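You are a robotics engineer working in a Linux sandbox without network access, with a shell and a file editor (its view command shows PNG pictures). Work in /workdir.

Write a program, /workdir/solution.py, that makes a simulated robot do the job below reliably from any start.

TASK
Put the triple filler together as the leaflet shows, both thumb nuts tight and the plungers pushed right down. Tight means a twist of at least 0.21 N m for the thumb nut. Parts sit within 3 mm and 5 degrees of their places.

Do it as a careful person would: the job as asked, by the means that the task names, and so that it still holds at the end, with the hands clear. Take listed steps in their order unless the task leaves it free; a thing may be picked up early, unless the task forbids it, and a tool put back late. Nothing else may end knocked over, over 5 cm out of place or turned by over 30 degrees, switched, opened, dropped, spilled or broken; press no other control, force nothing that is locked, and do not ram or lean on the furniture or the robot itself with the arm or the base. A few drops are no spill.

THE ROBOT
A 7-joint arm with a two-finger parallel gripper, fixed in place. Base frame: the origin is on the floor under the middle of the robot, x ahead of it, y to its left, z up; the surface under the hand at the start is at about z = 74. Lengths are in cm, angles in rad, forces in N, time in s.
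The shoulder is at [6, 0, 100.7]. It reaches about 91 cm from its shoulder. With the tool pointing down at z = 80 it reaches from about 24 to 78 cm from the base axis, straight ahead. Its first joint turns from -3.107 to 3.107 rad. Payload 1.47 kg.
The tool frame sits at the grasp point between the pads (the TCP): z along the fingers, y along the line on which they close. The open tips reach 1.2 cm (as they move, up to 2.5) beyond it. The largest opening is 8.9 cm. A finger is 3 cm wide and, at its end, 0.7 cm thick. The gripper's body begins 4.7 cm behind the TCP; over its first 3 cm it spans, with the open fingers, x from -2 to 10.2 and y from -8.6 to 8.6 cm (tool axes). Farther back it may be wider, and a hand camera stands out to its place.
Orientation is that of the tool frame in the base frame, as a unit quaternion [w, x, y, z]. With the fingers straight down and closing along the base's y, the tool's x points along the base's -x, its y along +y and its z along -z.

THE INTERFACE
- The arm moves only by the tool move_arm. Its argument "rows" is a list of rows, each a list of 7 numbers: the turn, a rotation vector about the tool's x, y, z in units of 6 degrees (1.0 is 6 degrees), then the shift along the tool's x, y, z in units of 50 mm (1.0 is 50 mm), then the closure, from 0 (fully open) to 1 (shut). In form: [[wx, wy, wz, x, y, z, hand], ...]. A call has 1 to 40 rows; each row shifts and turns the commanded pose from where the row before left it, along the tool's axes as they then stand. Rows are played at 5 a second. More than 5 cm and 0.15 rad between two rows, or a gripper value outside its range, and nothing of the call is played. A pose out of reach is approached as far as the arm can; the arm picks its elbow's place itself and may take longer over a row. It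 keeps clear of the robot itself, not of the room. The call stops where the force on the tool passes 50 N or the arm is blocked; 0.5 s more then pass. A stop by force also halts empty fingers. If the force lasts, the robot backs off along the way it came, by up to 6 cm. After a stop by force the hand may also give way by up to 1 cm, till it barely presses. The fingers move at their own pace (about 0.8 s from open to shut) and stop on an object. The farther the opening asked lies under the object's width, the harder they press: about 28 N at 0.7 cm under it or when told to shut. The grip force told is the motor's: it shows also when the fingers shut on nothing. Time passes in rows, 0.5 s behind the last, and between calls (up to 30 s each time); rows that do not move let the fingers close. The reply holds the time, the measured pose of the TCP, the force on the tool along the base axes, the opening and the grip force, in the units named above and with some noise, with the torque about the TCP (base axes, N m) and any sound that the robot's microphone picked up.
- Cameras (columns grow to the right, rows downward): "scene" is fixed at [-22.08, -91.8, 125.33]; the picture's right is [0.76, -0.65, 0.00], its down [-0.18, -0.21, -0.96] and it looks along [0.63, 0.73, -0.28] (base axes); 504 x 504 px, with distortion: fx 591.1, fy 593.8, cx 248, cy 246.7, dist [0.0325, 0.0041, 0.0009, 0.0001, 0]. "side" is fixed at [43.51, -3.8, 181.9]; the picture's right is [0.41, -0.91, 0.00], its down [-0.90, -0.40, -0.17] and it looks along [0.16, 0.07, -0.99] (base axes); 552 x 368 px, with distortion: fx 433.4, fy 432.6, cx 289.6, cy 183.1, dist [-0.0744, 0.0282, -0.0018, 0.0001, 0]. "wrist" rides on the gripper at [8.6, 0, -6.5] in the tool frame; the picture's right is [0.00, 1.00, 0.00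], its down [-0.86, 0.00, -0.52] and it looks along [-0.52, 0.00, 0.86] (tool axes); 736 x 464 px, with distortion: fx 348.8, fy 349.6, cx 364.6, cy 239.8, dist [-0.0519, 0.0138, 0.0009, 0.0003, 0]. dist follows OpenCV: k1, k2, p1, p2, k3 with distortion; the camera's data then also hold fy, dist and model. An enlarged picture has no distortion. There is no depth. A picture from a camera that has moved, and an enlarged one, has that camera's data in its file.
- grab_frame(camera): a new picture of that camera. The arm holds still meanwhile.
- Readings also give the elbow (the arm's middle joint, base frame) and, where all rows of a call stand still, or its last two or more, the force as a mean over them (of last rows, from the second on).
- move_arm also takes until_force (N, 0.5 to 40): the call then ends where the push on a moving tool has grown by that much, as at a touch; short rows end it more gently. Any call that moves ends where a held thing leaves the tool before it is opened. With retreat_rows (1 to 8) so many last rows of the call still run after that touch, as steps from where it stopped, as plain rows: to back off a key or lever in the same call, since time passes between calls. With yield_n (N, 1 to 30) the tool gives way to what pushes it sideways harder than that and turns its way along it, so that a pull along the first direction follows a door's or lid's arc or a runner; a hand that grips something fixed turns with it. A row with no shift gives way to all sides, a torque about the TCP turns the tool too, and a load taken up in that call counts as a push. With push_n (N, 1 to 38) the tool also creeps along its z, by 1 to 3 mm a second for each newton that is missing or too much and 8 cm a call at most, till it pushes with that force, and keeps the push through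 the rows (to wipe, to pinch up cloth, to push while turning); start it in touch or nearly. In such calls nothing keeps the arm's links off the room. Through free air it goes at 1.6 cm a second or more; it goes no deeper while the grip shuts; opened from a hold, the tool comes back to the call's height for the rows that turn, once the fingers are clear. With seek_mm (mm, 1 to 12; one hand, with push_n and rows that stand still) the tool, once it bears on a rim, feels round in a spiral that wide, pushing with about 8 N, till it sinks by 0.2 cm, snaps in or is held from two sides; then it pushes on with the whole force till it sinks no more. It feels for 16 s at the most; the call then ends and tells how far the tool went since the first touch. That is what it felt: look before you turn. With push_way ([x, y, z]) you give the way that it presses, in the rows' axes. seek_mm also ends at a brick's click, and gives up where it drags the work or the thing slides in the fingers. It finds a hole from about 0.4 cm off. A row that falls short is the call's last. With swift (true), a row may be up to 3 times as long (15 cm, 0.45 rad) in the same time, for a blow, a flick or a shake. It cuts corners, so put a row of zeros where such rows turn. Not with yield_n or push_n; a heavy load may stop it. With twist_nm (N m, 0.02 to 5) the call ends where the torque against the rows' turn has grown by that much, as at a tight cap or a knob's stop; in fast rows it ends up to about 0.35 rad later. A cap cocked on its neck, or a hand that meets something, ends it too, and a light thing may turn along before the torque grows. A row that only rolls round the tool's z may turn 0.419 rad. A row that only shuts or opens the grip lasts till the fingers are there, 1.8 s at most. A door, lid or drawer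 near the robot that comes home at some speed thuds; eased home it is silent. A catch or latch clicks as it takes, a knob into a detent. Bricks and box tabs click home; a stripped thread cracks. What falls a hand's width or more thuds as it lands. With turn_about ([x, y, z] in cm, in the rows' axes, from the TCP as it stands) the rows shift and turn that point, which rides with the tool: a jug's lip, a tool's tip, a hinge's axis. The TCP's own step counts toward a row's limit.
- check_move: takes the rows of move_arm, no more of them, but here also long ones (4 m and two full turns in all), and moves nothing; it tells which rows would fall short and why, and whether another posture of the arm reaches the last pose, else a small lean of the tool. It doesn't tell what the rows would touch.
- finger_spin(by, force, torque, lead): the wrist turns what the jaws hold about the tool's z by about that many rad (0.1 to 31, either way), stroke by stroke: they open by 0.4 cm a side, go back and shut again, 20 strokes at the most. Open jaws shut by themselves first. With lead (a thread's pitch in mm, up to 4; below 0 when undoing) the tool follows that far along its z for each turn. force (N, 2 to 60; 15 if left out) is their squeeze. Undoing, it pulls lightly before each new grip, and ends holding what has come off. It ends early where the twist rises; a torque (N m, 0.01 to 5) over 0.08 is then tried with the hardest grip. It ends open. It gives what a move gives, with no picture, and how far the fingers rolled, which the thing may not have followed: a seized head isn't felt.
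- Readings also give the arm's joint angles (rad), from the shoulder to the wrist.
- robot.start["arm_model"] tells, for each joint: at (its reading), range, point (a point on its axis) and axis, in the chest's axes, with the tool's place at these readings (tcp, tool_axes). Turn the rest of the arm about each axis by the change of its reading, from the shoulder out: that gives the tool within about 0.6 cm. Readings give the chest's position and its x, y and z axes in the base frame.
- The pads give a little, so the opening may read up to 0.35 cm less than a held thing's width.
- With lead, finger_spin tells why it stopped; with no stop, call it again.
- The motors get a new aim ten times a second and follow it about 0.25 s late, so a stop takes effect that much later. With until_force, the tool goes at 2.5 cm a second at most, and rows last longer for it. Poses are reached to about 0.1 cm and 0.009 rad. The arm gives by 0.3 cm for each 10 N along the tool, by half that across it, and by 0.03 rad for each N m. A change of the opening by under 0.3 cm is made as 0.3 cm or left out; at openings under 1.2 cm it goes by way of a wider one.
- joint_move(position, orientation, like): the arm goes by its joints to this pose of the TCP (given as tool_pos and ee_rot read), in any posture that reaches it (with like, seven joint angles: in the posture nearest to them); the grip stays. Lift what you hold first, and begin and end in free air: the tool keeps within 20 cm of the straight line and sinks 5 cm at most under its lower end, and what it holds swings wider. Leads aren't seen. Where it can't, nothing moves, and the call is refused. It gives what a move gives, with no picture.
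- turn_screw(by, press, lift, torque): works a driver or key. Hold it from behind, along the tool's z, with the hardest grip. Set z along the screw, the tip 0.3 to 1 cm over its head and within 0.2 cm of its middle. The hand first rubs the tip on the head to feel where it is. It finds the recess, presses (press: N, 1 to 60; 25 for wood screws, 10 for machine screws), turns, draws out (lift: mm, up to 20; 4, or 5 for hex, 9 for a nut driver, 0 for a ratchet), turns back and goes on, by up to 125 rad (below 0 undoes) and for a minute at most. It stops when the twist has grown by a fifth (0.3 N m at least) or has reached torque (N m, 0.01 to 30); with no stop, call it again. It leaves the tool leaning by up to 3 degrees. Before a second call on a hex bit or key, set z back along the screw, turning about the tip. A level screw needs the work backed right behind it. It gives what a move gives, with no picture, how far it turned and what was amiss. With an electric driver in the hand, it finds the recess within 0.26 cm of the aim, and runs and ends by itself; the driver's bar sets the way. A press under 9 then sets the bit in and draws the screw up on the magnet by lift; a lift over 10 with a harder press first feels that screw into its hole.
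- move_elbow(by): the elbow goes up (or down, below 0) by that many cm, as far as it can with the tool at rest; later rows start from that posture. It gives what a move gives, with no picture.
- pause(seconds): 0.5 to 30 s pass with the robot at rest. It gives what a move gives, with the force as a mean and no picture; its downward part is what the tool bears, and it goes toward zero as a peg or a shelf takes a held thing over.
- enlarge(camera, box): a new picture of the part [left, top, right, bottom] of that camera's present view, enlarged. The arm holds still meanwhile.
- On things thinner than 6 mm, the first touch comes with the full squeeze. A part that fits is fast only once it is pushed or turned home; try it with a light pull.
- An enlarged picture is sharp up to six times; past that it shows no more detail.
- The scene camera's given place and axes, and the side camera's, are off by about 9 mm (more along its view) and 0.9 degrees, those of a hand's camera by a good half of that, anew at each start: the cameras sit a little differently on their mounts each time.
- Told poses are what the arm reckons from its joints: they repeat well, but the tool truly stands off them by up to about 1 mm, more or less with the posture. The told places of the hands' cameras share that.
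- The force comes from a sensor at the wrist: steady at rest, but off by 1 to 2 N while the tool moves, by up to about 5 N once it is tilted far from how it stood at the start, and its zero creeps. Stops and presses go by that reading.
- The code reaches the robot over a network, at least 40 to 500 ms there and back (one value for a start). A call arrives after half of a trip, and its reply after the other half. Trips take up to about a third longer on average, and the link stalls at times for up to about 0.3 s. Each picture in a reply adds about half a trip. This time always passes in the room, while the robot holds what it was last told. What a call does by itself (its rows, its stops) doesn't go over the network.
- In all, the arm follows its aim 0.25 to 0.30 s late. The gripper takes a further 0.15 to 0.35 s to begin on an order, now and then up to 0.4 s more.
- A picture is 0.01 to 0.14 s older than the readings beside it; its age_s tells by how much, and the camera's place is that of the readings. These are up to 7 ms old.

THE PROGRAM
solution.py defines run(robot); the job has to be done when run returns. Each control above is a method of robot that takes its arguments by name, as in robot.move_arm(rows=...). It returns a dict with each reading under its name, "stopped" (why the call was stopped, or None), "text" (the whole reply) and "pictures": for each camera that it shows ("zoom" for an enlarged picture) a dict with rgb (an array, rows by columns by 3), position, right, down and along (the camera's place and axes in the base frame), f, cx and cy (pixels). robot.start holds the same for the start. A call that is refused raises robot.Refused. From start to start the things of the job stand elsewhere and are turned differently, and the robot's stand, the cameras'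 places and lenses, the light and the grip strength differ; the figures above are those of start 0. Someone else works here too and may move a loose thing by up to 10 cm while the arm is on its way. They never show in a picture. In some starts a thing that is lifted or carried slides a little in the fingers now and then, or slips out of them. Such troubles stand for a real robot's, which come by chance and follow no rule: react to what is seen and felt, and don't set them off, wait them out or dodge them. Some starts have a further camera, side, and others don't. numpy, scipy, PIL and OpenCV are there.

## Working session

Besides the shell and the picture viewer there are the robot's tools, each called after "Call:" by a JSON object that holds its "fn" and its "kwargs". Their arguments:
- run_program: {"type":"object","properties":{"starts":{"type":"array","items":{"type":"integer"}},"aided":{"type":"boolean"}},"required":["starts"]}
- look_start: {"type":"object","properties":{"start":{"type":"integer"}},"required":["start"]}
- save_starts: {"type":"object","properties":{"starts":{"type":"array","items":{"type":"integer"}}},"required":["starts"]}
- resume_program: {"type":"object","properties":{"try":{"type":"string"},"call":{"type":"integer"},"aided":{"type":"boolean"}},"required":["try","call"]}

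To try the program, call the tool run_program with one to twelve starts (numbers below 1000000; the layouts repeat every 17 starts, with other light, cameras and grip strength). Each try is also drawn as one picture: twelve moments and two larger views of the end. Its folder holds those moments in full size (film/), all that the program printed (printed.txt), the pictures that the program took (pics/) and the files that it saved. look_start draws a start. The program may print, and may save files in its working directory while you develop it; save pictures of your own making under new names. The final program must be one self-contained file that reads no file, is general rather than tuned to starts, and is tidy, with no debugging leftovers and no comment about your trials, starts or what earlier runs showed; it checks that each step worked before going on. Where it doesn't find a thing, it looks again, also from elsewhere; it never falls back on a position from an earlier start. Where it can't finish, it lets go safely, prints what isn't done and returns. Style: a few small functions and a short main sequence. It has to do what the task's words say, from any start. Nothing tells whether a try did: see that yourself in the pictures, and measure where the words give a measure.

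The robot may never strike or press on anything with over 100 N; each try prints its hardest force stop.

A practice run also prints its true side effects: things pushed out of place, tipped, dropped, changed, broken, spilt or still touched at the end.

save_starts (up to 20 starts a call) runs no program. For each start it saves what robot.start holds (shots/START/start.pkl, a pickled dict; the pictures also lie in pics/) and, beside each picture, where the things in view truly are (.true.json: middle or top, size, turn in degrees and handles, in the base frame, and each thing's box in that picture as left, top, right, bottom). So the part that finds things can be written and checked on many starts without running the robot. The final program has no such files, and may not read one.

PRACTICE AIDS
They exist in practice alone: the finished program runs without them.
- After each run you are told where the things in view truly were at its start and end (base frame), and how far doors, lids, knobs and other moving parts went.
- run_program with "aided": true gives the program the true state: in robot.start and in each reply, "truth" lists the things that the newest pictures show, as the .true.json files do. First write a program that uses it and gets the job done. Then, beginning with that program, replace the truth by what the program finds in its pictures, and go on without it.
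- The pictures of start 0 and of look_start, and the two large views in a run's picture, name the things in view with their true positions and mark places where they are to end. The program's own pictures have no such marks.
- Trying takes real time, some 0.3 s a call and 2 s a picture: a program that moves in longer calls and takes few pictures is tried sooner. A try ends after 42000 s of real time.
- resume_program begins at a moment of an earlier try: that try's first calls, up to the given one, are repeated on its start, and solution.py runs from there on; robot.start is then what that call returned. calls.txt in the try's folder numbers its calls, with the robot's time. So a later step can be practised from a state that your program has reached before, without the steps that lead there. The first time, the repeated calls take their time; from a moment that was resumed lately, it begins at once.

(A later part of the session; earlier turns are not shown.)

```bash
cd /workdir && wc -l src/*.py && cat dev/build.sh && cat src/a_shapes.py src/b_arm.py
```

```text
  329 src/a_shapes.py
  200 src/b_arm.py
  237 src/c_vision.py
  189 src/d_scene.py
  168 src/e_plan.py
  397 src/f_steps.py
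 1520 total
#!/bin/bash
cd /workdir; if [ "$1" = final ]; then cat src/[a-z]_*.py > solution.py; else cat src/[a-z]_*.py dev/harness.py > solution.py; fi; python3 -c "exec(open('solution.py').read())"; wc -l solution.py
"""Assembles the triple filler: nozzles, barrels, clamp plate, thumb nuts, plungers.

Things are found by matching the outlines of their shapes to pictures of the wrist camera.
Lengths are in cm, angles in degrees (joints in rad), and poses are 4 x 4 matrices.
"""
import re
from contextlib import suppress
from copy import copy
from dataclasses import dataclass, replace
from functools import cached_property, lru_cache, partial
from itertools import product, takewhile

import cv2
import numpy as np
from numpy.linalg import inv, norm
from scipy.spatial import KDTree
from scipy.spatial.transform import Rotation

UP = np.array([0.0, 0.0, 1.0])
TABLE = 74.0


class Setback(Exception):
    """A step went wrong and may be tried again."""


# ---------------------------------------------------------------- poses

def pose_of(place=(0, 0, 0), turn=(0, 0, 0)):
    pose = np.eye(4)
    pose[:3, :3] = cv2.Rodrigues(np.radians(np.asarray(turn, float)))[0]
    pose[:3, 3] = place
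    return pose


def shift(x=0.0, y=0.0, z=0.0):
    return pose_of(place=(x, y, z))


def turn(x=0.0, y=0.0, z=0.0):
    return pose_of(turn=(x, y, z))


def turn_of(pose):
    return Rotation.from_matrix(pose[:3, :3]).as_rotvec(degrees=True)


def apply(pose, points):
    return np.asarray(points) @ pose[:3, :3].T + pose[:3, 3]


def unit(vectors):
    return vectors / (norm(vectors, axis=-1, keepdims=True) + 1e-9)


def angle(a, b):
    return np.degrees(np.arccos(np.clip(a @ b, -1, 1)))


def wrap(degrees):
    return (degrees + 180) % 360 - 180


def heading_of(vector):
    return np.degrees(np.arctan2(vector[1], vector[0]))


def spaced(start, end, gap):
    return np.linspace(start, end, int(np.ceil(norm(np.subtract(end, start)) / gap)) + 1)


def grid(*ranges):
    return np.stack(np.meshgrid(*ranges), axis=-1).reshape(-1, len(ranges))


# ---------------------------------------------------------------- shapes

def circle(radius, gap):
    """Outward and tangent directions round a level circle, about gap apart."""
    a = np.linspace(0, 2 * np.pi, max(10, int(2 * np.pi * radius / gap)), endpoint=False)
    return np.c_[np.cos(a), np.sin(a), 0 * a], np.c_[-np.sin(a), np.cos(a), 0 * a]


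def straight(start, end, gap):
    """A straight edge. Edges are rows of point, tangent, and 1 for a thin dark line or else 0."""
    points = spaced(start, end, gap)
    points = (points[1:] + points[:-1]) / 2
    return np.c_[points, np.tile([*unit(np.subtract(end, start)), 0], (len(points), 1))]


class Piece:
    """A simple solid, set off from the origin of the thing that it is part of."""
    offset, clear = np.zeros(3), False

    def at(self, x, z=0.0):
        piece = copy(self)
        piece.offset = self.offset + (x, 0, z)
        return piece


class Round(Piece):
    """A turned piece; its profile of (radius, height) runs anticlockwise round the material."""

    def __init__(self, profile, rings=(), clear=False):
        profile, self.rings, self.clear = np.array(profile, float), rings, clear
        self.sides = list(zip(profile, np.roll(profile, -1, axis=0)))
        self.normals = unit(np.array([(b[1] - a[1], a[0] - b[0]) for a, b in self.sides]))
        section = cv2.fillPoly(np.zeros((800, 110), np.uint8), [np.int32(profile * 50 + (0, 5))], 1)
        self.section = cv2.erode(section, np.ones((5, 5))) > 0

    def contains(self, points):
        column = np.minimum(np.hypot(points[..., 0], points[..., 1]) * 50, 109).astype(int)
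        row = np.clip(points[..., 2] * 50 + 5, 0, 799).astype(int)
        return self.section[row, column]

    def surface(self, gap):
        return np.vstack([r * circle(r, gap)[0] + z * UP for a, b in self.sides for r, z in spaced(a, b, gap)[1:]])

    def edges(self, eye, gap):
        found = [*self.rims(eye, gap), *self.flanks(eye, gap)]
        for r, z in self.rings:
            outward, tangent = circle(r, gap)
            found.append(np.c_[r * outward + z * UP, tangent, np.ones(len(tangent))])
        return np.vstack(found)

    def rims(self, eye, gap):
        """Sharp outer corners all round, and blunt ones where they form the outline."""
        for ((r, z), _), before, after in zip(self.sides, np.roll(self.normals, 1, axis=0), self.normals):
            if r > 0 and before[0] * after[1] > before[1] * after[0]:
                outward, tangent = circle(r, gap)
                sight = np.c_[outward @ eye - r, np.full(len(outward), eye[2] - z)]
                shows = ((sight @ before) * (sight @ after) < 0) | (before @ after < 0.5)
                yield np.c_[r * outward + z * UP, tangent, np.zeros(len(tangent))][shows]

    def flanks(self, eye, gap):
        """The lines along which the view grazes the sides."""
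        for (a, b), normal in zip(self.sides, self.normals):
            if normal[0] > 0.5 and b[1] - a[1] > 0.25:
                cosine = (a[0] - normal[1] / normal[0] * (eye[2] - a[1])) / (norm(eye[:2]) + 1e-6)
                for side in (-1, 1) if abs(cosine) < 1 else ():
                    bearing = np.arctan2(eye[1], eye[0]) + side * np.arccos(cosine)
                    outward = np.array([np.cos(bearing), np.sin(bearing), 0])
                    seen_gap = gap * norm(eye) / norm(eye[:2])
                    yield straight(a[0] * outward + a[1] * UP, b[0] * outward + b[1] * UP, seen_gap)


class Block(Piece):
    """A box with upright holes of (x, y, radius)."""

    def __init__(self, length, width, height, holes=()):
        self.low, self.high = np.array([[-length / 2, -width / 2, 0], [length / 2, width / 2, height]])
        self.holes = holes

    def undrilled(self, points):
        solid = np.ones(points.shape[:-1], bool)
        for x, y, radius in self.holes:
            solid &= np.hypot(points[..., 0] - x, points[..., 1] - y) > radius + 0.04
        return solid

    def contains(self, points):
        within = ((points > self.low + 0.04) & (points < self.high - 0.04)).all(axis=-1)
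        within[within] = self.undrilled(points[within])
        return within

    def surface(self, gap):
        points = grid(*(spaced(a, b, gap) for a, b in zip(self.low, self.high)))
        return points[((points == self.low) | (points == self.high)).any(axis=1) & self.undrilled(points)]

    def top(self, gap):
        return grid(*(spaced(a, b, gap) for a, b in zip(self.low[:2], self.high)), self.high[2:])

    def edges(self, eye, gap):
        corners = grid(*zip(self.low, self.high))
        found = [straight(corners[i], corners[i | bit], gap) for i in range(8) for bit in (1, 2, 4) if not i & bit]
        for (x, y, radius), z in product(self.holes, (0, self.high[2])):
            outward, tangent = circle(radius, gap / 2)
            found.append(np.c_[radius * outward + (x, y, z), tangent, np.zeros(len(tangent))])
        return np.vstack(found)


@dataclass(eq=False)
class Kind:
    """A kind of thing. Its origin is the middle of its foot as it stands the right way up."""
    name: str
    pieces: list
    count: int = 1
    plain: float = 0.6          # the share of its outline that shows as edges in a picture
    rests: tuple = (0,)         # leans at which it can lie on a level top
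    grips: tuple = ()           # (x, z) where the pads may hold it, the best first
    reversible: bool = False    # both ends are alike

    @cached_property
    def is_round(self):
        return isinstance(self.pieces[0], Round)

    @cached_property
    def tolerance(self):
        """The step of a search for it."""
        return 0.3 if self.is_round else 0.7

    @cached_property
    def surface(self):
        return np.vstack([piece.surface(0.45) + piece.offset for piece in self.pieces])

    @cached_property
    def height(self):
        return self.surface[:, 2].max()

    @cached_property
    def width(self):
        return np.ptp(self.surface[:, 1])

    @cached_property
    def radius(self):
        return norm(self.surface - self.height / 2 * UP, axis=1).max()

    def contains(self, points):
        return np.any([piece.contains(points - piece.offset) for piece in self.pieces], axis=0)

    def hides(self, points, eye):
        """Which points (own frame) the material hides from the eye."""
        rays = unit(eye - points)
        nearest = ((self.height / 2 * UP - points) * rays).sum(axis=1, keepdims=True)
        steps = np.maximum(nearest - self.radius, 0.15) + np.arange(0, min(2 * self.radius, 22), 0.25)
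        samples = points[:, None] + rays[:, None] * np.minimum(steps, norm(eye - points, axis=1)[:, None])[..., None]
        hidden = np.zeros(len(points), bool)
        for piece in self.pieces:
            if not piece.clear:
                hidden[~hidden] = piece.contains(samples[~hidden] - piece.offset).any(axis=1)
        return hidden

    @lru_cache(2048)
    def outline(self, eye=(20, 20, 40), coarse=False):
        """The edges that show from the eye, evenly spaced as seen, all in its own frame."""
        gap = np.sqrt(self.radius) / (3 if coarse else 9)
        edges = np.vstack([piece.edges(eye - piece.offset, gap) + [*piece.offset, 0, 0, 0, 0] for piece in self.pieces])
        seen_length = norm(np.cross(edges[:, 3:6], unit(edges[:, :3] - eye)), axis=1).cumsum()
        edges = edges[np.diff(seen_length // 1, prepend=0) > 0]
        return edges[~self.hides(edges[:, :3], eye)]


@dataclass(eq=False)
class Thing:
    kind: Kind
    pose: np.ndarray

    @property
    def middle(self):
        return apply(self.pose, self.kind.height / 2 * UP)

    @property
    def surface(self):
        return apply(self.pose, self.kind.surface)

    @property
    def lean(self):
        return angle(self.pose[:3, 2], UP)

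    @property
    def foot(self):
        """The height of its origin over the table."""
        return self.pose[2, 3] - TABLE

    @property
    def heading(self):
        return heading_of(self.pose[:3, 2 if self.kind.is_round else 0])

    def moved(self, by):
        return Thing(self.kind, by @ self.pose)

    def overlaps(self, other):
        distance = norm(self.middle - other.middle)
        if self.kind.is_round and other.kind.is_round and distance < 2.4:
            return True
        return (distance < self.kind.radius + other.kind.radius
                and other.kind.contains(apply(inv(other.pose), self.surface + 0.15 * UP)).mean() > 0.1)


def resting(kind, x, y, z, heading=0.0, lean=0.0):
    """A thing that lies on a level top at height z, with its middle over x, y."""
    pose = turn(z=heading) @ turn(y=lean) @ shift(z=-kind.height / 2)
    return Thing(kind, shift(x, y, z - (kind.surface @ pose[2, :3]).min() - pose[2, 3]) @ pose)


# ---------------------------------------------------------------- the filler and what stands round it

HOLES, POSTS = (-5.0, 0.0, 5.0), (-9.85, 9.85)
RACK_HOLES = grid((-6, 0, 6), (-3.4, 3.4), (0.6,))
POST = Round([(0, 1.2), (.85, 1.2), (.85, 5), (.7, 5), (.7, 11.8), (.4, 11.8), (.4, 13.6), (.34, 14.1), (0, 14.1)])

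STAND = Kind('stand', [Block(24, 11, 1.2), Block(22.4, 5.2, .8, [(x, 0, 1.27) for x in HOLES]).at(0, 4.8),
                       *map(POST.at, POSTS)], plain=0.5)
RACK = Kind('rack', [Block(18, 13, 3.4, [(x, y, 1.35) for x, y, _ in RACK_HOLES])], plain=0.48)
PLATE_REST = Kind('plate rest', [Block(14, 4, .4), *map(Block(1.2, 6, 1.6).at, (-7.5, 7.5))])
LEAFLET = Kind('leaflet', [Block(.35, 42, 30.5)], plain=0.45, rests=(30,))
NOZZLE = Kind('nozzle', [Round([(.29, 0), (.4, 0), (1.2, 2.2), (1.2, 2.6), (1.8, 2.6), (1.8, 2.9), (1.35, 2.9),
                                (1.35, 3.8), (1.18, 4.1), (1.03, 4.1), (1.03, 2.2)])],
              count=3, rests=(0, 62, 117, 180), grips=((0, 2.75),))
BARREL = Kind('barrel', [Round([(1.4, 0), (1.8, 0), (1.8, 6), (1.4, 6)], [(1.81, z) for z in (1.5, 3, 4.5)], clear=True)],
              count=3, plain=0.42, rests=(0, 90), grips=((0, 3.6),), reversible=True)
PLATE = Kind('clamp plate', [Block(22.4, 4.4, .6, [(x, 0, 1.45) for x in HOLES] + [(x, 0, .47) for x in POSTS])],
             grips=((0, .1), (0, .9), (4, .9), (-4, .9)), reversible=True)
NUT = Kind('thumb nut', [Round([(.41, 0), (.8, 0), (.8, .4), (1.36, .4), (1.36, 1.5), (.41, 1.5)])],
           count=2, rests=(0, 90, 180), grips=((0, 1.35), (0, .9), (0, .28)))
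PLUNGER = Kind('plunger', [Round([(0, 0), (1.18, 0), (1.35, .25), (1.35, 1.7), (.5, 1.7), (.5, 7.1), (1.2, 7.1),
                                  (1.3, 7.2), (1.3, 8.3), (1.2, 8.4), (0, 8.4)])],
               count=3, rests=(0, 90, 180), grips=((0, 7.6), (0, .7)))
PARTS = (PLATE, PLUNGER, BARREL, NOZZLE, NUT)


@dataclass(frozen=True)
class Seat:
    """Where a part belongs along the stand. The heights are those of its foot."""
    kind: Kind
    x: float
    mouth: float        # where it begins to go in
    let_go: float       # where the hand lets go of it
    home: float
    slack: float = 0.3  # how far over its home it may stay till it is screwed or pushed down


NOZZLE_SEATS = [Seat(NOZZLE, x, 5.6, 4.6, 3.0) for x in HOLES]
BARREL_SEATS = [Seat(BARREL, x, 7.1, 5.9, 5.9) for x in HOLES]
PLATE_SEAT = Seat(PLATE, 0.0, 14.1, 11.9, 11.9)
NUT_SEATS = [Seat(NUT, x, 14.1, 13.2, 12.5, 1.1) for x in POSTS]
PLUNGER_SEATS = [Seat(PLUNGER, x, 12.5, 7.1, 7.1, 4.0) for x in HOLES]
SEATS = [*NOZZLE_SEATS, *BARREL_SEATS, PLATE_SEAT, *NUT_SEATS, *PLUNGER_SEATS]


# ---------------------------------------------------------------- the arm

WIDEST = 8.9
SHOULDER = np.array([6.0, 0.0, 100.7])
LONGEST_STRETCH = 64.7          # from the shoulder to the wrist, a little under a straight arm's
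REACH = 88.5                    # from the shoulder's axis to the farthest spot on the table that the pads can hold


def fingertip(width):
    """How far the tips reach beyond the TCP; they swing forward as they close."""
    return np.sqrt(5.5 ** 2 - (width / 2 - 0.9) ** 2) - 3.0


def hand_boxes(width):
    """The hand's half at y > 0 as (low, high) corners in tool axes; all but the fingers are padded."""
    y, tip = width / 2, fingertip(width)
    return np.array([
        [(-1.6, y, tip - 4.4), (1.6, y + 0.7, tip)],                    # pad
        [(-0.8, y, tip - 4.4), (0.8, y + 1.4, tip - 1.1)],              # finger
        [(-1.6, y, -4.7), (1.6, y + 2.0, tip - 4.0)],                   # knuckle
        [(-1.1, y, -9.2), (1.1, min(y + 5.2, 8.9), tip - 4.6)],         # link
        [(-3.0, -5.6, -8.0), (3.0, 5.6, -4.4)],                         # palm
        [(-4.4, -5.6, -30.0), (4.4, 5.6, -8.0)],                        # body
        [(-6.0, -2.5, -12.8), (0.0, 2.5, -7.9)],                        # cable box
        [(0.0, -1.0, -13.6), (9.0, 1.0, -8.6)],                         # camera stalk
        [(6.8, -1.9, -10.8), (11.5, 1.9, -6.0)]])                       # camera


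def hand_at(place, heading, lean=0.0):
    """The hand with its camera toward heading, and its fingers leaning that way from straight down."""
    return shift(*place) @ turn(z=heading) @ turn(y=-lean) @ turn(x=180)


def bearing(place):
    return heading_of(place[:2] - SHOULDER[:2])


def to_terms(pose):
    """A tool pose as place, lean (a level rotation vector) and twist away from the outward direction."""
    lean = unit(np.array([pose[1, 2], -pose[0, 2], 0])) * angle(pose[:3, 2], -UP)
    heading = heading_of((pose_of(turn=-lean) @ pose)[:3, 0])
    return np.array([*pose[:3, 3], *lean[:2], wrap(heading - bearing(pose[:3, 3]))])


def from_terms(terms):
    return pose_of(terms[:3], (*terms[3:5], 0)) @ hand_at((0, 0, 0), terms[5] + bearing(terms))


def between(start, end, step):
    """Poses after start up to end; the twist never passes the stop of the last joint."""
    a, b = to_terms(start), to_terms(end)
    swing = norm(b[3:5] - a[3:5]) + abs(b[5] - a[5]) + abs(bearing(b) - bearing(a))
    count = int(max(norm(b[:3] - a[:3]) / step, swing / 7)) + 1
    return [from_terms(terms) for terms in np.linspace(a, b, count + 1)[1:]]


def stretch(pose):
    """The distance from the shoulder to the wrist that a tool pose needs."""
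    span = pose[:3, 3] - 24.7 * pose[:3, 2] - SHOULDER
    along = span @ pose[:3, 2]
    return np.hypot(along, norm(span - along * pose[:3, 2]) - 7.6)


def drawn_in(pose):
    """The pose, shifted toward the robot as far as is needed to reach it."""
    for _ in range(30):
        if stretch(pose) > LONGEST_STRETCH:
            pose = shift(*unit((SHOULDER - pose[:3, 3])[:2])) @ pose
    return pose


def is_bent_back(joints):
    """Whether the wrist would have to pass its straight position to get to its usual bend."""
    return joints is not None and np.sin(joints[5]) * np.cos(joints[4]) < 0.1


class Arm:
    def __init__(self, robot):
        self.robot = robot
        self.model = {key: np.array(value, float) for key, value in robot.start['arm_model'].items()}
        self.chest = shift(*robot.start['chest position'])
        self.closure = 0.0
        self.read(robot.start)
        self.aim = self.pose        # the commanded pose, from which rows go on

    def read(self, reply):
        self.pose, self.width, self.joints = shift(*reply['tool_pos']), reply['gripper_width'], reply['joint angles']
        self.pose[:3, :3] = Rotation.from_quat(np.roll(reply['ee_rot'], -1)).as_matrix()

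    def call(self, control, **arguments):
        try:
            reply = getattr(self.robot, control)(**arguments)
        except self.robot.Refused as refusal:
            raise Setback(f'{control} was refused: {refusal}')
        if 'tool_pos' in reply:
            self.read(reply)
        return reply

    def linkage(self, joints):
        """The tool pose, and a point and the direction of each joint's axis."""
        chain, points, axes = self.chest, [], []
        for point, axis, by in zip(self.model['point'], self.model['axis'], joints - self.model['at']):
            points.append(apply(chain, point))
            axes.append(chain[:3, :3] @ axis)
            link = pose_of(turn=np.degrees(by) * axis)
            link[:3, 3] = point - link[:3, :3] @ point
            chain = chain @ link
        tool = shift(*self.model['tcp'])
        tool[:3, :3] = self.model['tool_axes'].T
        return chain @ tool, np.array(points), np.array(axes)

    def posture(self, pose):
        """Joint angles for a tool pose with the elbow up and the forearm not rolled over, or None."""
        terms, eagerness = to_terms(pose), np.array([1, 1, 0.3, 1, 1, 1, 1])
        low, high = self.model['range'].T + np.outer([1, -1], [.15, .15, .15, .15, 1.2, .15, .15])
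        for bend in (0.9, -0.9):
            joints = np.array([np.radians(bearing(terms)), 0.4, 0, 1.7, 0, bend, -np.radians(terms[5])])
            for _ in range(30):
                tool, points, axes = self.linkage(joints)
                error = np.r_[(pose - tool)[:3, 3] / 30, np.radians(turn_of(pose @ inv(tool)))]
                if norm(error) < 0.005:
                    return joints
                jacobian = np.c_[np.cross(axes, tool[:3, 3] - points) / 30, axes].T * eagerness
                step = jacobian.T @ np.linalg.solve(jacobian @ jacobian.T + 0.002 * np.eye(6), error)
                joints = np.clip(joints + step * eagerness / max(1, 2 * norm(step)), low, high)
        return None

    def forearm(self, joints):
        """Points along the forearm from the wrist back."""
        _, points, axes = self.linkage(joints)
        return points[4] - np.outer([0, 7, 14], axes[4])

    def play(self, poses, **limits):
        """Runs through the poses and tells whether a touch stopped it."""
        for first in range(0, len(poses), 40):
            part = poses[first:first + 40]
            steps = [inv(a) @ b for a, b in zip([self.aim, *part], part)]
            rows = [np.r_[turn_of(step) / 6, step[:3, 3] / 5, self.closure].tolist() for step in steps]
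            stopped = self.call('move_arm', rows=rows, **limits)['stopped']
            self.settle(part[-1])
            if stopped and 'as was asked' not in stopped:
                raise Setback(stopped.split(';')[0])
            if stopped:
                return True
        return False

    def settle(self, wanted):
        """Reckons the commanded pose anew from where the tool was sent and where it is."""
        miss = inv(wanted) @ self.pose
        share = 1.0 if norm(miss[:3, 3]) > 0.25 or norm(turn_of(miss)) > 1 else 0.4
        self.aim = wanted @ pose_of(share * miss[:3, 3], share * turn_of(miss))

    def off(self, pose):
        return norm((self.pose - pose)[:3, 3])

    def go(self, *poses, within=0.4, **limits):
        """Moves through free air by way of the poses, and makes up for a miss at the last."""
        if self.play([pose for a, b in zip([self.aim, *poses], poses) for pose in between(a, b, 3.0)], **limits):
            raise Setback('the hand touched something on its way')
        for _ in range(3):
            if within < self.off(poses[-1]) < 3:
                self.play(between(self.aim, poses[-1], 1.0))
        if self.off(poses[-1]) > max(within, 0.4):
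            raise Setback('the arm fell short of a pose')

    def lower(self, by, force):
        """Goes straight down till it meets the force, and tells how far it stayed short."""
        end = self.pose[2, 3] - by
        self.play(between(self.aim, shift(z=end - self.aim[2, 3]) @ self.aim, 0.4), until_force=force)
        return self.pose[2, 3] - end

    def lift(self, by, **limits):
        return self.play(between(self.aim, shift(z=by) @ self.aim, 0.6), **limits)

    def press(self, force, **options):
        """Pushes straight down with a force."""
        way = (-UP @ self.pose[:3, :3]).tolist()
        self.call('move_arm', rows=[[0.0] * 6 + [self.closure]] * 8, push_n=force, push_way=way, **options)
        self.aim = self.pose

    def jump(self, pose):
        """Goes to a pose high over the table by the joints, which also brings the elbow back up."""
        joints = self.posture(pose)
        if joints is None:
            raise Setback('a place to look from is out of reach')
        orientation = np.roll(Rotation.from_matrix(pose[:3, :3]).as_quat(), 1)
        self.call('joint_move', position=pose[:3, 3].tolist(), orientation=orientation.tolist(), like=joints.tolist())
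        self.settle(pose)

    def jaws(self, width):
        self.closure = float(np.clip(1 - width / WIDEST, 0, 1))
        self.call('move_arm', rows=[[0.0] * 6 + [self.closure]])

    def spin(self, **arguments):
        """Turns what is between the fingers stroke by stroke, and returns the robot's account of it."""
        text = self.call('finger_spin', **arguments)['text']
        self.aim, self.closure = self.pose, 1 - self.width / WIDEST
        return text
```

```bash
cd /workdir && cat src/e_plan.py
```

```text
# ---------------------------------------------------------------- planning

HOVER = 1.2                     # a part or the fingertips wait this far over what they go down on
CRUISE = 21.0                   # the height over the table at which the empty hand travels


def in_column(points, low, high):
    """The points in the space between two corners or above it."""
    x, y, z = points.T
    return points[(x > low[0]) & (x < high[0]) & (y > low[1]) & (y < high[1]) & (z > low[2])]


def lift_needed(pose, boxes, obstacles, gap):
    """How far boxes in the pose's frame must rise till they, and all above them, are clear of the obstacle points."""
    needed, boxes = 0.0, np.add(boxes, [[-gap], [gap]])
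    middles, spans = apply(pose, boxes.mean(axis=1)), np.ptp(boxes, axis=1) @ abs(pose[:3, :3]).T / 2
    obstacles = in_column(obstacles, (middles - spans).min(axis=0), (middles + spans).max(axis=0))
    for box, near in zip(boxes, map(partial(in_column, obstacles), middles - spans, middles + spans)):
        if len(near):
            crossings = (pose[:3, :3].T @ (near - pose[:3, 3]).T - box[..., None]) / (pose[2, :3, None] + 1e-9)
            enter, leave = crossings.min(axis=0).max(axis=0), crossings.max(axis=0).min(axis=0)
            needed = max(needed, leave[enter < leave].max(initial=0))
    return needed


def hand_lift(pose, width, obstacles, gap):
    half = hand_boxes(width)
    return lift_needed(pose, np.r_[half, np.sort(half[:4] * (1, -1, 1), axis=1)], obstacles, gap)


def part_lift(part, obstacles, gap):
    box = [part.kind.surface.min(axis=0), part.kind.surface.max(axis=0)]
    return max(lift_needed(part.pose, [box], obstacles, gap), TABLE + gap - part.surface[:, 2].min())


def headroom(pose, width):
    """The height of the hand's lowest point over the table."""
    slope = np.array([pose[2, 0], -abs(pose[2, 1]), pose[2, 2]])
    return (hand_boxes(width) * slope).min(axis=1).sum(axis=1).min() + pose[2, 3] - TABLE


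def route(start, goal, width, obstacles, held):
    """Poses up to the one over the goal. A held part goes no higher than it must, the empty hand goes high."""
    gap, floor = (1.2, start[2, 3]) if held else (2.5, max(TABLE + CRUISE, goal[2, 3]))
    poses = [drawn_in(shift(z=floor - pose[2, 3]) @ pose) for pose in [start, *between(start, goal, gap)]]
    lifts = np.array([max(hand_lift(pose, width, obstacles, gap), gap - headroom(pose, width)) for pose in poses])
    if held:
        lifts = np.maximum(lifts, [part_lift(held.moved(pose), obstacles, gap) for pose in poses])
    lifts[-1] = max(lifts[-1], goal[2, 3] - floor)
    lifts = np.minimum(np.maximum.accumulate(lifts), np.maximum.accumulate(lifts[::-1])[::-1])
    way = [start]
    for pair, lift in zip(zip(poses, poses[1:]), np.maximum(lifts[1:], lifts[:-1])):
        way += [pose for pose in map(drawn_in, shift(z=lift) @ pair) if not np.allclose(pose, way[-1])]
    return way


def awkwardness(tool):
    terms = to_terms(tool)
    return (norm(terms[3:5]) / 35) ** 2 + (terms[5] / 120) ** 2 + (terms[5] / 145) ** 8


def hindrance(arm, tool, hold, obstacles):
    """What the surroundings and the arm's reach add to the cost of working at a pose; infinite if they forbid it."""
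    spare = LONGEST_STRETCH - max(stretch(tool), stretch(shift(z=5) @ tool))
    widths = (hold.width, hold.opening)
    if spare < 0 or min(headroom(tool, width) for width in widths) < 0.12:
        return np.inf
    gaps = list(takewhile(lambda gap: not any(hand_lift(tool, width, obstacles, gap) for width in widths), (.12, .3, .7, 1.6)))
    joints = arm.posture(tool) if gaps else None
    if joints is None or any(min(point[2] - TABLE, norm(obstacles - point, axis=1).min()) < 8 for point in arm.forearm(joints)):
        return np.inf
    return 0.5 / gaps[-1] - 0.3 + max(0, 1.5 - spare)


def cheapest(options, weigh):
    """The least of weigh(option) -> (cost, result), for (lowest possible cost, option) pairs."""
    best = (np.inf, None)
    for bound, option in sorted(options, key=lambda pair: pair[0]):
        if bound > best[0] - 0.3:
            break
        best = min(best, weigh(bound, option), key=lambda pair: pair[0])
    return best


@dataclass(eq=False)
class Hold:
    pose: np.ndarray            # the tool in the part's frame
    width: float
    opening: float
    cost: float = 0.0
    is_firm: bool = True        # the part keeps its pose as the pads close on it

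    def options(self, placings):
        """The tool poses, coming from above, for (cost, pose) placings of the part: (cost, tool) pairs."""
        tools = [(cost, pose @ self.pose) for cost, pose in placings]
        return [(cost + awkwardness(tool) + 10 * tool[2, 1] ** 2, tool)
                for cost, tool in tools if tool[2, 2] < -0.46 and abs(tool[2, 1]) < 0.4]

    def best_tool(self, arm, placings, obstacles):
        return cheapest(self.options(placings), lambda cost, tool: (cost + hindrance(arm, tool, self, obstacles), tool))


def side_holds(kind):
    """The ways in which the pads can lie on two sides of a part without its meeting the rest of the hand."""
    width, pad_spots = kind.width, ((0, 1.0), (0, 0.75), (-0.85, 0.75), (0.85, 0.75))
    for (rank, (x, z)), lean, (across, depth) in product(enumerate(kind.grips), range(-170, 181, 10), pad_spots):
        pose = hand_at((x, 0, z), 0, lean) @ shift(across, 0, depth - fingertip(width))
        cost = rank + abs(across) + 2 * (1 - depth)
        local = apply(inv(pose), kind.surface)
        if not any(((local > low - 0.3) & (local < high + 0.3)).all(axis=1).any() for low, high in hand_boxes(width)[4:]):
            yield Hold(pose, width, width + 1.5, cost)
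            yield Hold(pose, width, width + 0.7, cost + 1.5)


def turned_all_ways(part):
    """The placings of a part that its symmetry makes the same: (0, pose) pairs."""
    pose = part.pose
    ends = [pose, pose @ shift(z=part.kind.height) @ turn(y=180)] if part.kind.reversible else [pose]
    if part.kind.is_round:
        ends = [end @ turn(z=heading_of(end[2, :2])) if 5 < part.lean < 175 else end for end in ends]
    return [(0, end @ turn(z=spin)) for end in ends if end[2, 2] > -0.3 or not part.kind.reversible
            for spin in range(0, 360, 15 if part.kind.is_round else 180)]


def rough_holds(part):
    """Holds across a part from any side as it lies, good enough to get it out of a corner."""
    pose = turned_all_ways(part)[0][1]
    for aslant, lean in product(range(0, 360, 15), (0, 20, 40, 60)):
        tool = hand_at(part.middle, part.heading + aslant, lean)
        sides = apply(inv(tool), part.surface)[:, 1]
        width = np.ptp(sides)
        if width < WIDEST - 0.4:
            tool = tool @ shift(0.85 * (lean > 0), sides.min() + width / 2, 1.0 - fingertip(width))
            tool = shift(z=max(0, 0.2 - headroom(tool, width))) @ tool
            yield Hold(inv(pose) @ tool, width, min(width + 1.2, WIDEST), abs(wrap(4 * aslant)) / 60, is_firm=False)


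def free_placings(part, leans, obstacles):
    """Ways to set a part down on a free spot, best upright or with its top toward the robot: (cost, pose) pairs."""
    spots = grid(range(38, 75, 3), range(-45, 46, 3))
    room = KDTree(obstacles[:, :2]).query(spots)[0] - part.kind.radius
    merits = np.minimum(room, 7) - 0.1 * norm(spots - part.middle[:2], axis=1) - ((norm(spots, axis=1) - 62) / 9) ** 2
    leaning_hands = [hand_at((*spot, TABLE + 3), bearing(spot), 70) for spot in spots]
    merits -= [min(hand_lift(hand, WIDEST, obstacles, 1.5), 5) for hand in leaning_hands]
    spot, placings = spots[np.where(room > 1, merits, -np.inf).argmax()], []
    for lean, away, spin, drop in product(leans, range(-180, 180, 30), (0, 180), (0, 0.4, 0.9)):
        pose = resting(part.kind, *spot, TABLE + drop, bearing(spot) + 180 + away, lean).pose @ turn(z=spin)
        placings.append((lean / 10 + 3 * drop + (lean % 180 > 0) * abs(away) / 60, pose))
    return placings


def plan_transfer(arm, part, holds, goals, obstacles):
    """The best (hold, tool pose) for taking the part so that it can be brought to one of the goals, or None."""
    starts = turned_all_ways(part)

    def weigh(_, hold):
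        putting, _ = hold.best_tool(arm, goals, obstacles)
        taking, tool = hold.best_tool(arm, starts, obstacles) if putting < np.inf else (np.inf, None)
        return hold.cost + taking + putting, (hold, tool)

    def least(hold, placings):
        return min((cost for cost, tool in hold.options(placings) if stretch(tool) < LONGEST_STRETCH), default=np.inf)

    bounds = [(hold.cost + least(hold, starts), hold) for hold in holds]
    bounds = [(bound + least(hold, goals), hold) for bound, hold in bounds if bound < np.inf]
    return cheapest([pair for pair in bounds if pair[0] < np.inf], weigh)[1]
```

```bash
cd /workdir && cat src/f_steps.py
```

```text
# ---------------------------------------------------------------- the work place

TOUCH = 6.0                     # N, a force that ends a careful move
LOOKOUTS = [(52, 26, 120, 38), (56, 0, 120, 38), (52, -26, 120, 38)]    # the camera's place and the hand's lean
LOOKOUT_CHANGES = [(0, 0, 0, 0), (-4, 8, 0, -18), (14, 8, -4, -18), (-10, -8, -4, -10), (16, -8, -8, -4)]


class Cell:
    """The arm with its camera, what it holds (in the tool's frame), and the scene before it."""

    def __init__(self, robot):
        self.arm = Arm(robot)
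        self.camera = Camera(self.arm)
        self.scene = self.held = self.hold = None
        self.vain_looks = 0

    @property
    def part(self):
        """The held part in the base frame."""
        return self.held.moved(self.arm.pose)

    def overview(self, take_views):
        """Views from three places high over the table, which change as long as looks lead to nothing."""
        views = []
        lookouts = np.add(LOOKOUTS, LOOKOUT_CHANGES[self.vain_looks % len(LOOKOUT_CHANGES)])
        for *eye, lean in lookouts if self.arm.pose[1, 3] > 0 else lookouts[::-1]:
            self.arm.jump(drawn_in(hand_at(eye, 0, lean) @ shift(*-self.camera.on_tool[:3, 3])))
            views += take_views()
        return views

    def calibrate_camera(self):
        """Finds the stand and, by looking at it from all round, how the camera sits on the hand."""
        views = self.overview(self.camera.wide)
        for _, stand in scan(STAND, views, table_spots(STAND), STAND.tolerance)[:1]:
            stand, _ = fit(stand, views, reaches=(1, .7, .5, .3))
            for twist in (-100, 0, 100):
                self.arm.jump(drawn_in(hand_at(stand.middle + 16 * UP, bearing(stand.middle) + twist)))
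                views += self.camera.close_up(stand, 2)
            stand.pose, correction = calibrate(stand, views)
            for view in views:
                view.pose = view.pose @ correction
            if min(fit(stand, [view], freedom=FIXED, reaches=(.08,))[1] for view in (views[1], *views[3:])) > 0.35:
                self.camera.mount, self.scene = correction, Scene(stand)
                return
        raise Setback('the stand was not found')

    def survey(self):
        """Looks over the whole table and brings the scene up to date."""
        self.rise()
        try:
            if self.scene is None:
                self.calibrate_camera()
            views = self.overview(self.camera.quarters)
        finally:
            self.vain_looks += 1
        self.note_stand(*self.scene.find_stand(views))
        self.scene.check_open_seats(views)
        self.scene.take_stock(views)

    def note_stand(self, likeness, stand):
        if likeness < LIKELY:
            raise Setback('the stand is not where it was')
        self.scene.stand = stand

    def check_stand(self):
        """Fits the stand anew. If it seems to have been moved, a look at all of it from above decides."""
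        def look():
            return self.scene.find_stand(self.camera.wide(), [self.part] if self.held else [])

        middle = self.scene.stand.middle
        likeness, stand = look()
        if likeness < LIKELY or norm(stand.middle - middle) > 1:
            self.rise()
            self.arm.go(drawn_in(hand_at(middle + 20 * UP, bearing(middle))), within=3)
            likeness, stand = look()
        self.note_stand(likeness, stand)

    def check_held(self):
        views = self.camera.close_up(self.part, 1.5)
        likeness, part = as_held(self.part, self.arm.pose, views)
        if likeness < LIKELY or self.arm.width < 0.8:
            raise Setback(f'the {part.kind.name} is no longer held properly')
        self.held = part.moved(inv(self.arm.pose))

    def look_again(self, part):
        """The part as a close look shows it."""
        views, others = self.camera.close_up(part, 1.5), [thing for thing in self.scene.things if thing is not part]
        nearby = best_offset(part, views, grid(spaced(-1, 1, 0.15), spaced(-1, 1, 0.15), [0]), 0.2, others)[1]
        likeness, seen = best_first(settled(guess, views, others) for guess in (part, nearby))[0]
        if likeness < LIKELY or norm(seen.surface - part.surface, axis=1).max() > 1.2:
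            self.scene.loose.remove(part)
            raise Setback(f'the {part.kind.name} is not where it was')
        return seen

    def rise(self):
        """Takes the hand straight up, clear of everything."""
        by = TABLE + CRUISE + 6 - self.arm.aim[2, 3]
        if by > 0:
            self.arm.go(*(drawn_in(shift(z=z) @ self.arm.aim) for z in spaced(0, by, 1.5)[1:]), within=3)

    def travel(self, goal):
        """Goes to a tool pose; it feels its way down, and all the way when it carries a part."""
        arm = self.arm
        is_near = arm.off(goal) < 1 and norm(turn_of(goal @ inv(arm.pose))) < 4
        if not is_near and (is_bent_back(arm.joints) or is_bent_back(arm.posture(goal))):
            self.rise()
            arm.jump(drawn_in(shift(z=arm.pose[2, 3] - goal[2, 3]) @ goal))
        way = [] if is_near else route(arm.aim, goal, arm.width, self.scene.obstacles(), self.held)
        if way and not self.held:
            arm.go(*way, within=1)
        arm.go(*(way if self.held else []), goal, within=0.12, until_force=TOUCH)


# ---------------------------------------------------------------- handling parts

def pick(cell, part, hold, tool):
    arm = cell.arm
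    above = max(3.5, part.surface[:, 2].max() - TABLE - headroom(tool, hold.opening) + HOVER)
    arm.jaws(hold.opening)
    cell.travel(shift(z=above) @ tool)
    seen = cell.look_again(part)
    tool = seen.pose @ inv(part.pose) @ tool
    tool = shift(z=max(0, 0.12 - headroom(tool, hold.width))) @ tool
    arm.go(shift(z=above) @ tool, within=0.12)
    if arm.lower(arm.pose[2, 3] - tool[2, 3], TOUCH) > 0.3:
        raise Setback(f'the fingers met something at the {part.kind.name}')
    arm.jaws(0)
    if arm.width < 0.8 or (hold.is_firm and abs(arm.width - hold.width) > 0.4):
        arm.jaws(hold.opening)
        raise Setback(f'the fingers missed the {part.kind.name}')
    seen = seen.moved(shift(*-apply(inv(arm.pose), seen.middle)[1] * arm.pose[:3, 1]))
    gripped, support = fit(seen, cell.camera.close_up(seen, 1.0), reaches=(.25, .15, .1, .08))
    cell.scene.loose.remove(part)
    cell.hold, cell.held = hold, (gripped if support > LIKELY * part.kind.plain else seen).moved(inv(arm.pose))
    cell.vain_looks = 0


def release(cell):
    """Opens the fingers and lifts them off the part, which it returns."""
    part, cell.held = cell.part, None
    cell.arm.jaws(cell.hold.opening)
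    cell.scene.loose.append(part)
    cell.arm.lift(4)
    return part


def goal_for(cell, placings):
    """Of the placings, the one to which the held part can best be brought."""
    _, tool = cell.hold.best_tool(cell.arm, placings, cell.scene.obstacles())
    if tool is None:
        raise Setback(f'there is no room to put the {cell.held.kind.name} down')
    return tool @ inv(cell.hold.pose)


def tool_for(cell, goal):
    """The tool pose that brings the held part to the goal with the least change from the planned one."""
    planned = goal @ cell.hold.pose
    part = cell.held.moved(planned).pose
    if cell.held.kind.reversible and part[:3, 2] @ goal[:3, 2] < 0:
        part = part @ shift(z=cell.held.kind.height) @ turn(y=180)
    spin = heading_of((inv(goal) @ part)[:3, 0])
    return goal @ turn(z=spin if cell.held.kind.is_round else 180 * round(spin / 180)) @ inv(part) @ planned


def set_down(cell, placings):
    tool = tool_for(cell, goal_for(cell, placings))
    cell.travel(shift(z=HOVER) @ tool)
    cell.arm.lower(HOVER + 1, 3)
    part = release(cell)
    part.pose = shift(z=TABLE - part.surface[:, 2].min()) @ part.pose


def line_up(cell, seat):
    """Brings the held part over its seat, till a fresh look calls for no more than a small correction."""
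    scene, height = cell.scene, seat.mouth - seat.let_go + HOVER
    for attempt in range(4):
        on_stand = inv(scene.stand.pose) @ goal_for(cell, turned_all_ways(scene.part_at(seat, seat.let_go)))
        # The plate hides the stand from the camera, so it stops short at the side for the look.
        aside = 8 * np.sign(apply(inv(scene.stand.pose), cell.arm.pose[:3, 3])[1]) * (seat.kind is PLATE)
        waiting = shift(0, aside, height) @ on_stand
        cell.travel(tool_for(cell, scene.stand.pose @ waiting))
        if attempt == 0:
            cell.check_stand()
        cell.check_held()
        if cell.arm.off(tool_for(cell, scene.stand.pose @ waiting)) < 0.6:
            return cell.arm.go(tool_for(cell, scene.stand.pose @ shift(z=height) @ on_stand), within=0.12, until_force=TOUCH)
    raise Setback(f'the {seat.kind.name} could not be lined up')


def insert(cell, seat):
    """Lowers the held part into its seat, feeling for the hole if it stops short, and lets go."""
    deep_enough = max(seat.let_go + 0.45, seat.home + seat.slack)
    for force in (8, 12, 16):
        line_up(cell, seat)
        cell.arm.lower(cell.part.foot - seat.let_go + 0.15, 5)
        if cell.part.foot > deep_enough:
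            cell.arm.press(force)
        if cell.part.foot > deep_enough:
            cell.arm.press(force, seek_mm=force / 4 + 0.5)
        if cell.part.foot < deep_enough:
            part = release(cell)
            cell.scene.check_seat(seat, cell.camera.close_up(part, 1.5))
            if seat not in cell.scene.seated:
                raise Setback(f'the {seat.kind.name} was not seen in its seat')
            return cell.scene.loose.remove(part)
        cell.arm.lift(seat.mouth + HOVER - cell.part.foot)
    raise Setback(f'the {seat.kind.name} would not go in')


def draw_nearer(cell, part):
    """Hooks a far hole of the clamp plate over a part that is out of reach and pulls it toward the robot."""
    arm, scene, plate = cell.arm, cell.scene, cell.scene.all_of(PLATE)[0]
    hooked = shift(*part.middle[:2], part.surface[:, 2].max() - 1) @ turn(z=bearing(part.middle))
    for hole, aslant in product((HOLES[-1], POSTS[-1]), (0, -10, 10, -20, 20, -35, 35)):
        rake = Thing(PLATE, hooked @ turn(z=aslant) @ turn(y=10) @ shift(-hole))
        pull = shift(*-8 * rake.pose[:2, 0])
        if any(part_lift(each, scene.obstacles(but=part), 0.2) for each in (rake, rake.moved(pull))):
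            continue
        plan = plan_transfer(arm, plate, side_holds(PLATE), turned_all_ways(rake), scene.obstacles(but=plate))
        if plan:
            pick(cell, plate, *plan)
            cell.travel(shift(z=HOVER + 1) @ tool_for(cell, goal_for(cell, turned_all_ways(rake))))
            arm.lower(HOVER + 1, 3)
            arm.go(pull @ arm.aim, until_force=2 * TOUCH)
            arm.lift(4)
            set_down(cell, turned_all_ways(plate))
            return cell.survey()


def choose_move(cell, seat):
    """A part for the seat, how to take it, and where to set it down if it can't go straight in."""
    scene, kind = cell.scene, seat.kind
    holds = list(side_holds(kind))
    for part in sorted(scene.all_of(kind), key=lambda part: norm(part.middle - scene.stand.middle)):
        obstacles = scene.obstacles(but=part)
        plan = plan_transfer(cell.arm, part, holds, turned_all_ways(scene.part_at(seat, seat.let_go)), obstacles)
        if plan:
            return part, *plan, None
        as_it_lies = [min(kind.rests, key=lambda lean: abs(lean - part.lean))]
        for ways, leans in ((holds, kind.rests), (rough_holds(part), as_it_lies)):
            placings = free_placings(part, leans, obstacles)
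            plan = plan_transfer(cell.arm, part, ways, placings, obstacles)
            if plan:
                return part, *plan, placings
    scene.loose = [thing for thing in scene.loose if thing.kind is not kind]
    raise Setback(f'no {kind.name} was found that the hand can take')


def fill_seat(cell, seat):
    for _ in range(6):
        parts = cell.scene.all_of(seat.kind)
        if parts and cell.scene.all_of(PLATE) and all(norm((part.middle - SHOULDER)[:2]) > REACH for part in parts):
            draw_nearer(cell, parts[0])
        part, hold, tool, stopover = choose_move(cell, seat)
        pick(cell, part, hold, tool)
        if not stopover:
            return insert(cell, seat)
        set_down(cell, stopover)
    raise Setback(f'the {seat.kind.name} could not be turned upright')


def fill(cell, up_to):
    """Puts a part into each empty seat, in the leaflet's order."""
    for seat in SEATS[:SEATS.index(up_to) + 1]:
        if seat not in cell.scene.seated:
            fill_seat(cell, seat)


# ---------------------------------------------------------------- screwing and pushing

TIGHT, TIGHTEN = 0.21, 0.33     # N m: the twist that the task calls tight, and the one aimed at
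PITCH = 1.25                    # mm


def hover_over(cell, seat, tips, width, opening):
    """Brings the upright hand over a seated part; returns the pose below that has the fingertips at a height."""
    hold = Hold(hand_at((0, 0, tips + fingertip(width)), 0), width, opening)
    above = shift(z=cell.scene.seated[seat] + seat.kind.height + HOVER + 0.5 - tips)
    cell.arm.jaws(opening)
    for checked in (False, True):
        _, tool = hold.best_tool(cell.arm, turned_all_ways(cell.scene.part_at(seat, 0)), cell.scene.obstacles(but=seat))
        if tool is None:
            raise Setback(f'the hand can not get over the {seat.kind.name}')
        cell.travel(above @ tool)
        if not checked:
            cell.check_stand()
    return tool


def screw(cell, seat, by):
    """Turns a nut down by so many rad or till it is tight; returns how far it turned and whether it is tight."""
    arm, rolled, twist = cell.arm, 0.0, 0.0
    tool = hover_over(cell, seat, seat.home + 0.65, NUT.width, NUT.width + 1.2)
    if arm.lower(arm.pose[2, 3] - tool[2, 3], TOUCH) > 0.3:
        raise Setback('the fingers met something at the thumb nut')
    for _ in range(8):
        if rolled < by - 1 and twist < TIGHT + 0.045:
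            arm.lift(tool[2, 3] - arm.aim[2, 3])
            account = arm.spin(by=min(by - rolled, 15.5), force=15, torque=TIGHTEN, lead=PITCH)
            rolled += abs(float(re.search(r'fingers rolled: (\S+)', account)[1]))
            stalled = re.search(r'at about ([\d.]+) N m', account)
            twist = max(twist, float(stalled[1]) if stalled else TIGHTEN * ('rose to the torque asked for' in account))
    cell.scene.fastened.add(seat)
    cell.scene.seated[seat] = seat.home
    arm.lift(4)
    return rolled, twist > TIGHT


def tighten_nuts(cell):
    """Runs one nut nearly down first and then works on both in turn, so that the plate stays level."""
    first, second = NUT_SEATS
    fill(cell, up_to=second)
    if first not in cell.scene.fastened:
        screw(cell, first, 30)
    other_is_tight = False
    for seat in [second, first] * 3:
        rolled, tight = screw(cell, seat, 70)
        if tight and other_is_tight and rolled < 3:
            return
        other_is_tight = tight
    raise Setback('the thumb nuts are not tight')


def push_down(cell, seat):
    """Presses a plunger with the shut fingers till it bears on the nozzle."""
    tool = hover_over(cell, seat, seat.home + PLUNGER.height, 0, 0)
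    for force in (12, 25, 38):
        cell.arm.lower(cell.arm.pose[2, 3] - tool[2, 3] + 1.5, force)
        if abs(cell.arm.pose[2, 3] - tool[2, 3]) < 0.25:
            cell.scene.seated[seat] = seat.home
            return cell.arm.lift(2)
    raise Setback('a plunger is not right down')


def push_plungers(cell):
    fill(cell, up_to=PLUNGER_SEATS[-1])
    for seat in PLUNGER_SEATS:
        push_down(cell, seat)
    cell.survey()
    if any(cell.scene.seated.get(seat) != seat.home for seat in SEATS):
        raise Setback('not all parts are seen in their places')


# ---------------------------------------------------------------- the job

STEPS = {'finding the parts': Cell.survey,
         'hanging the nozzles in the stand': partial(fill, up_to=NOZZLE_SEATS[-1]),
         'setting the barrels on': partial(fill, up_to=BARREL_SEATS[-1]),
         'laying the clamp plate on': partial(fill, up_to=PLATE_SEAT),
         'screwing the thumb nuts tight': tighten_nuts,
         'pushing the plungers in': push_plungers}


def empty_hand(cell):
    """Sets down what the hand still holds; a part that is stuck is left where it is."""
    if not cell.held or cell.arm.width < 0.8:
        cell.held = None
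    elif cell.arm.lift(6, until_force=12):
        release(cell)
    else:
        set_down(cell, free_placings(cell.part, cell.held.kind.rests, cell.scene.obstacles()))


def persist(cell, step, tries=15):
    """Does a step; after a setback it frees the hand, looks over the whole table and tries again."""
    cell.vain_looks = 0
    for attempt in range(tries):
        try:
            if attempt and cell.scene:
                empty_hand(cell)
                cell.survey()
            step(cell)
            return True
        except Setback as setback:
            print(f'Setback: {setback}')
    return False


def give_up(cell):
    """Lets go of what the hand holds, on the table if it can, and withdraws."""
    with suppress(Setback):
        empty_hand(cell)
    with suppress(Setback):
        if cell.held:
            cell.arm.lower(cell.arm.pose[2, 3] - TABLE, 3)
            release(cell)
        cell.rise()


def run(robot):
    cell = Cell(robot)
    for index, step in enumerate(STEPS.values()):
        if not persist(cell, step):
            give_up(cell)
            print('Not done:', ', '.join(list(STEPS)[index:]))
            return
    print('The filler is assembled.')
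```

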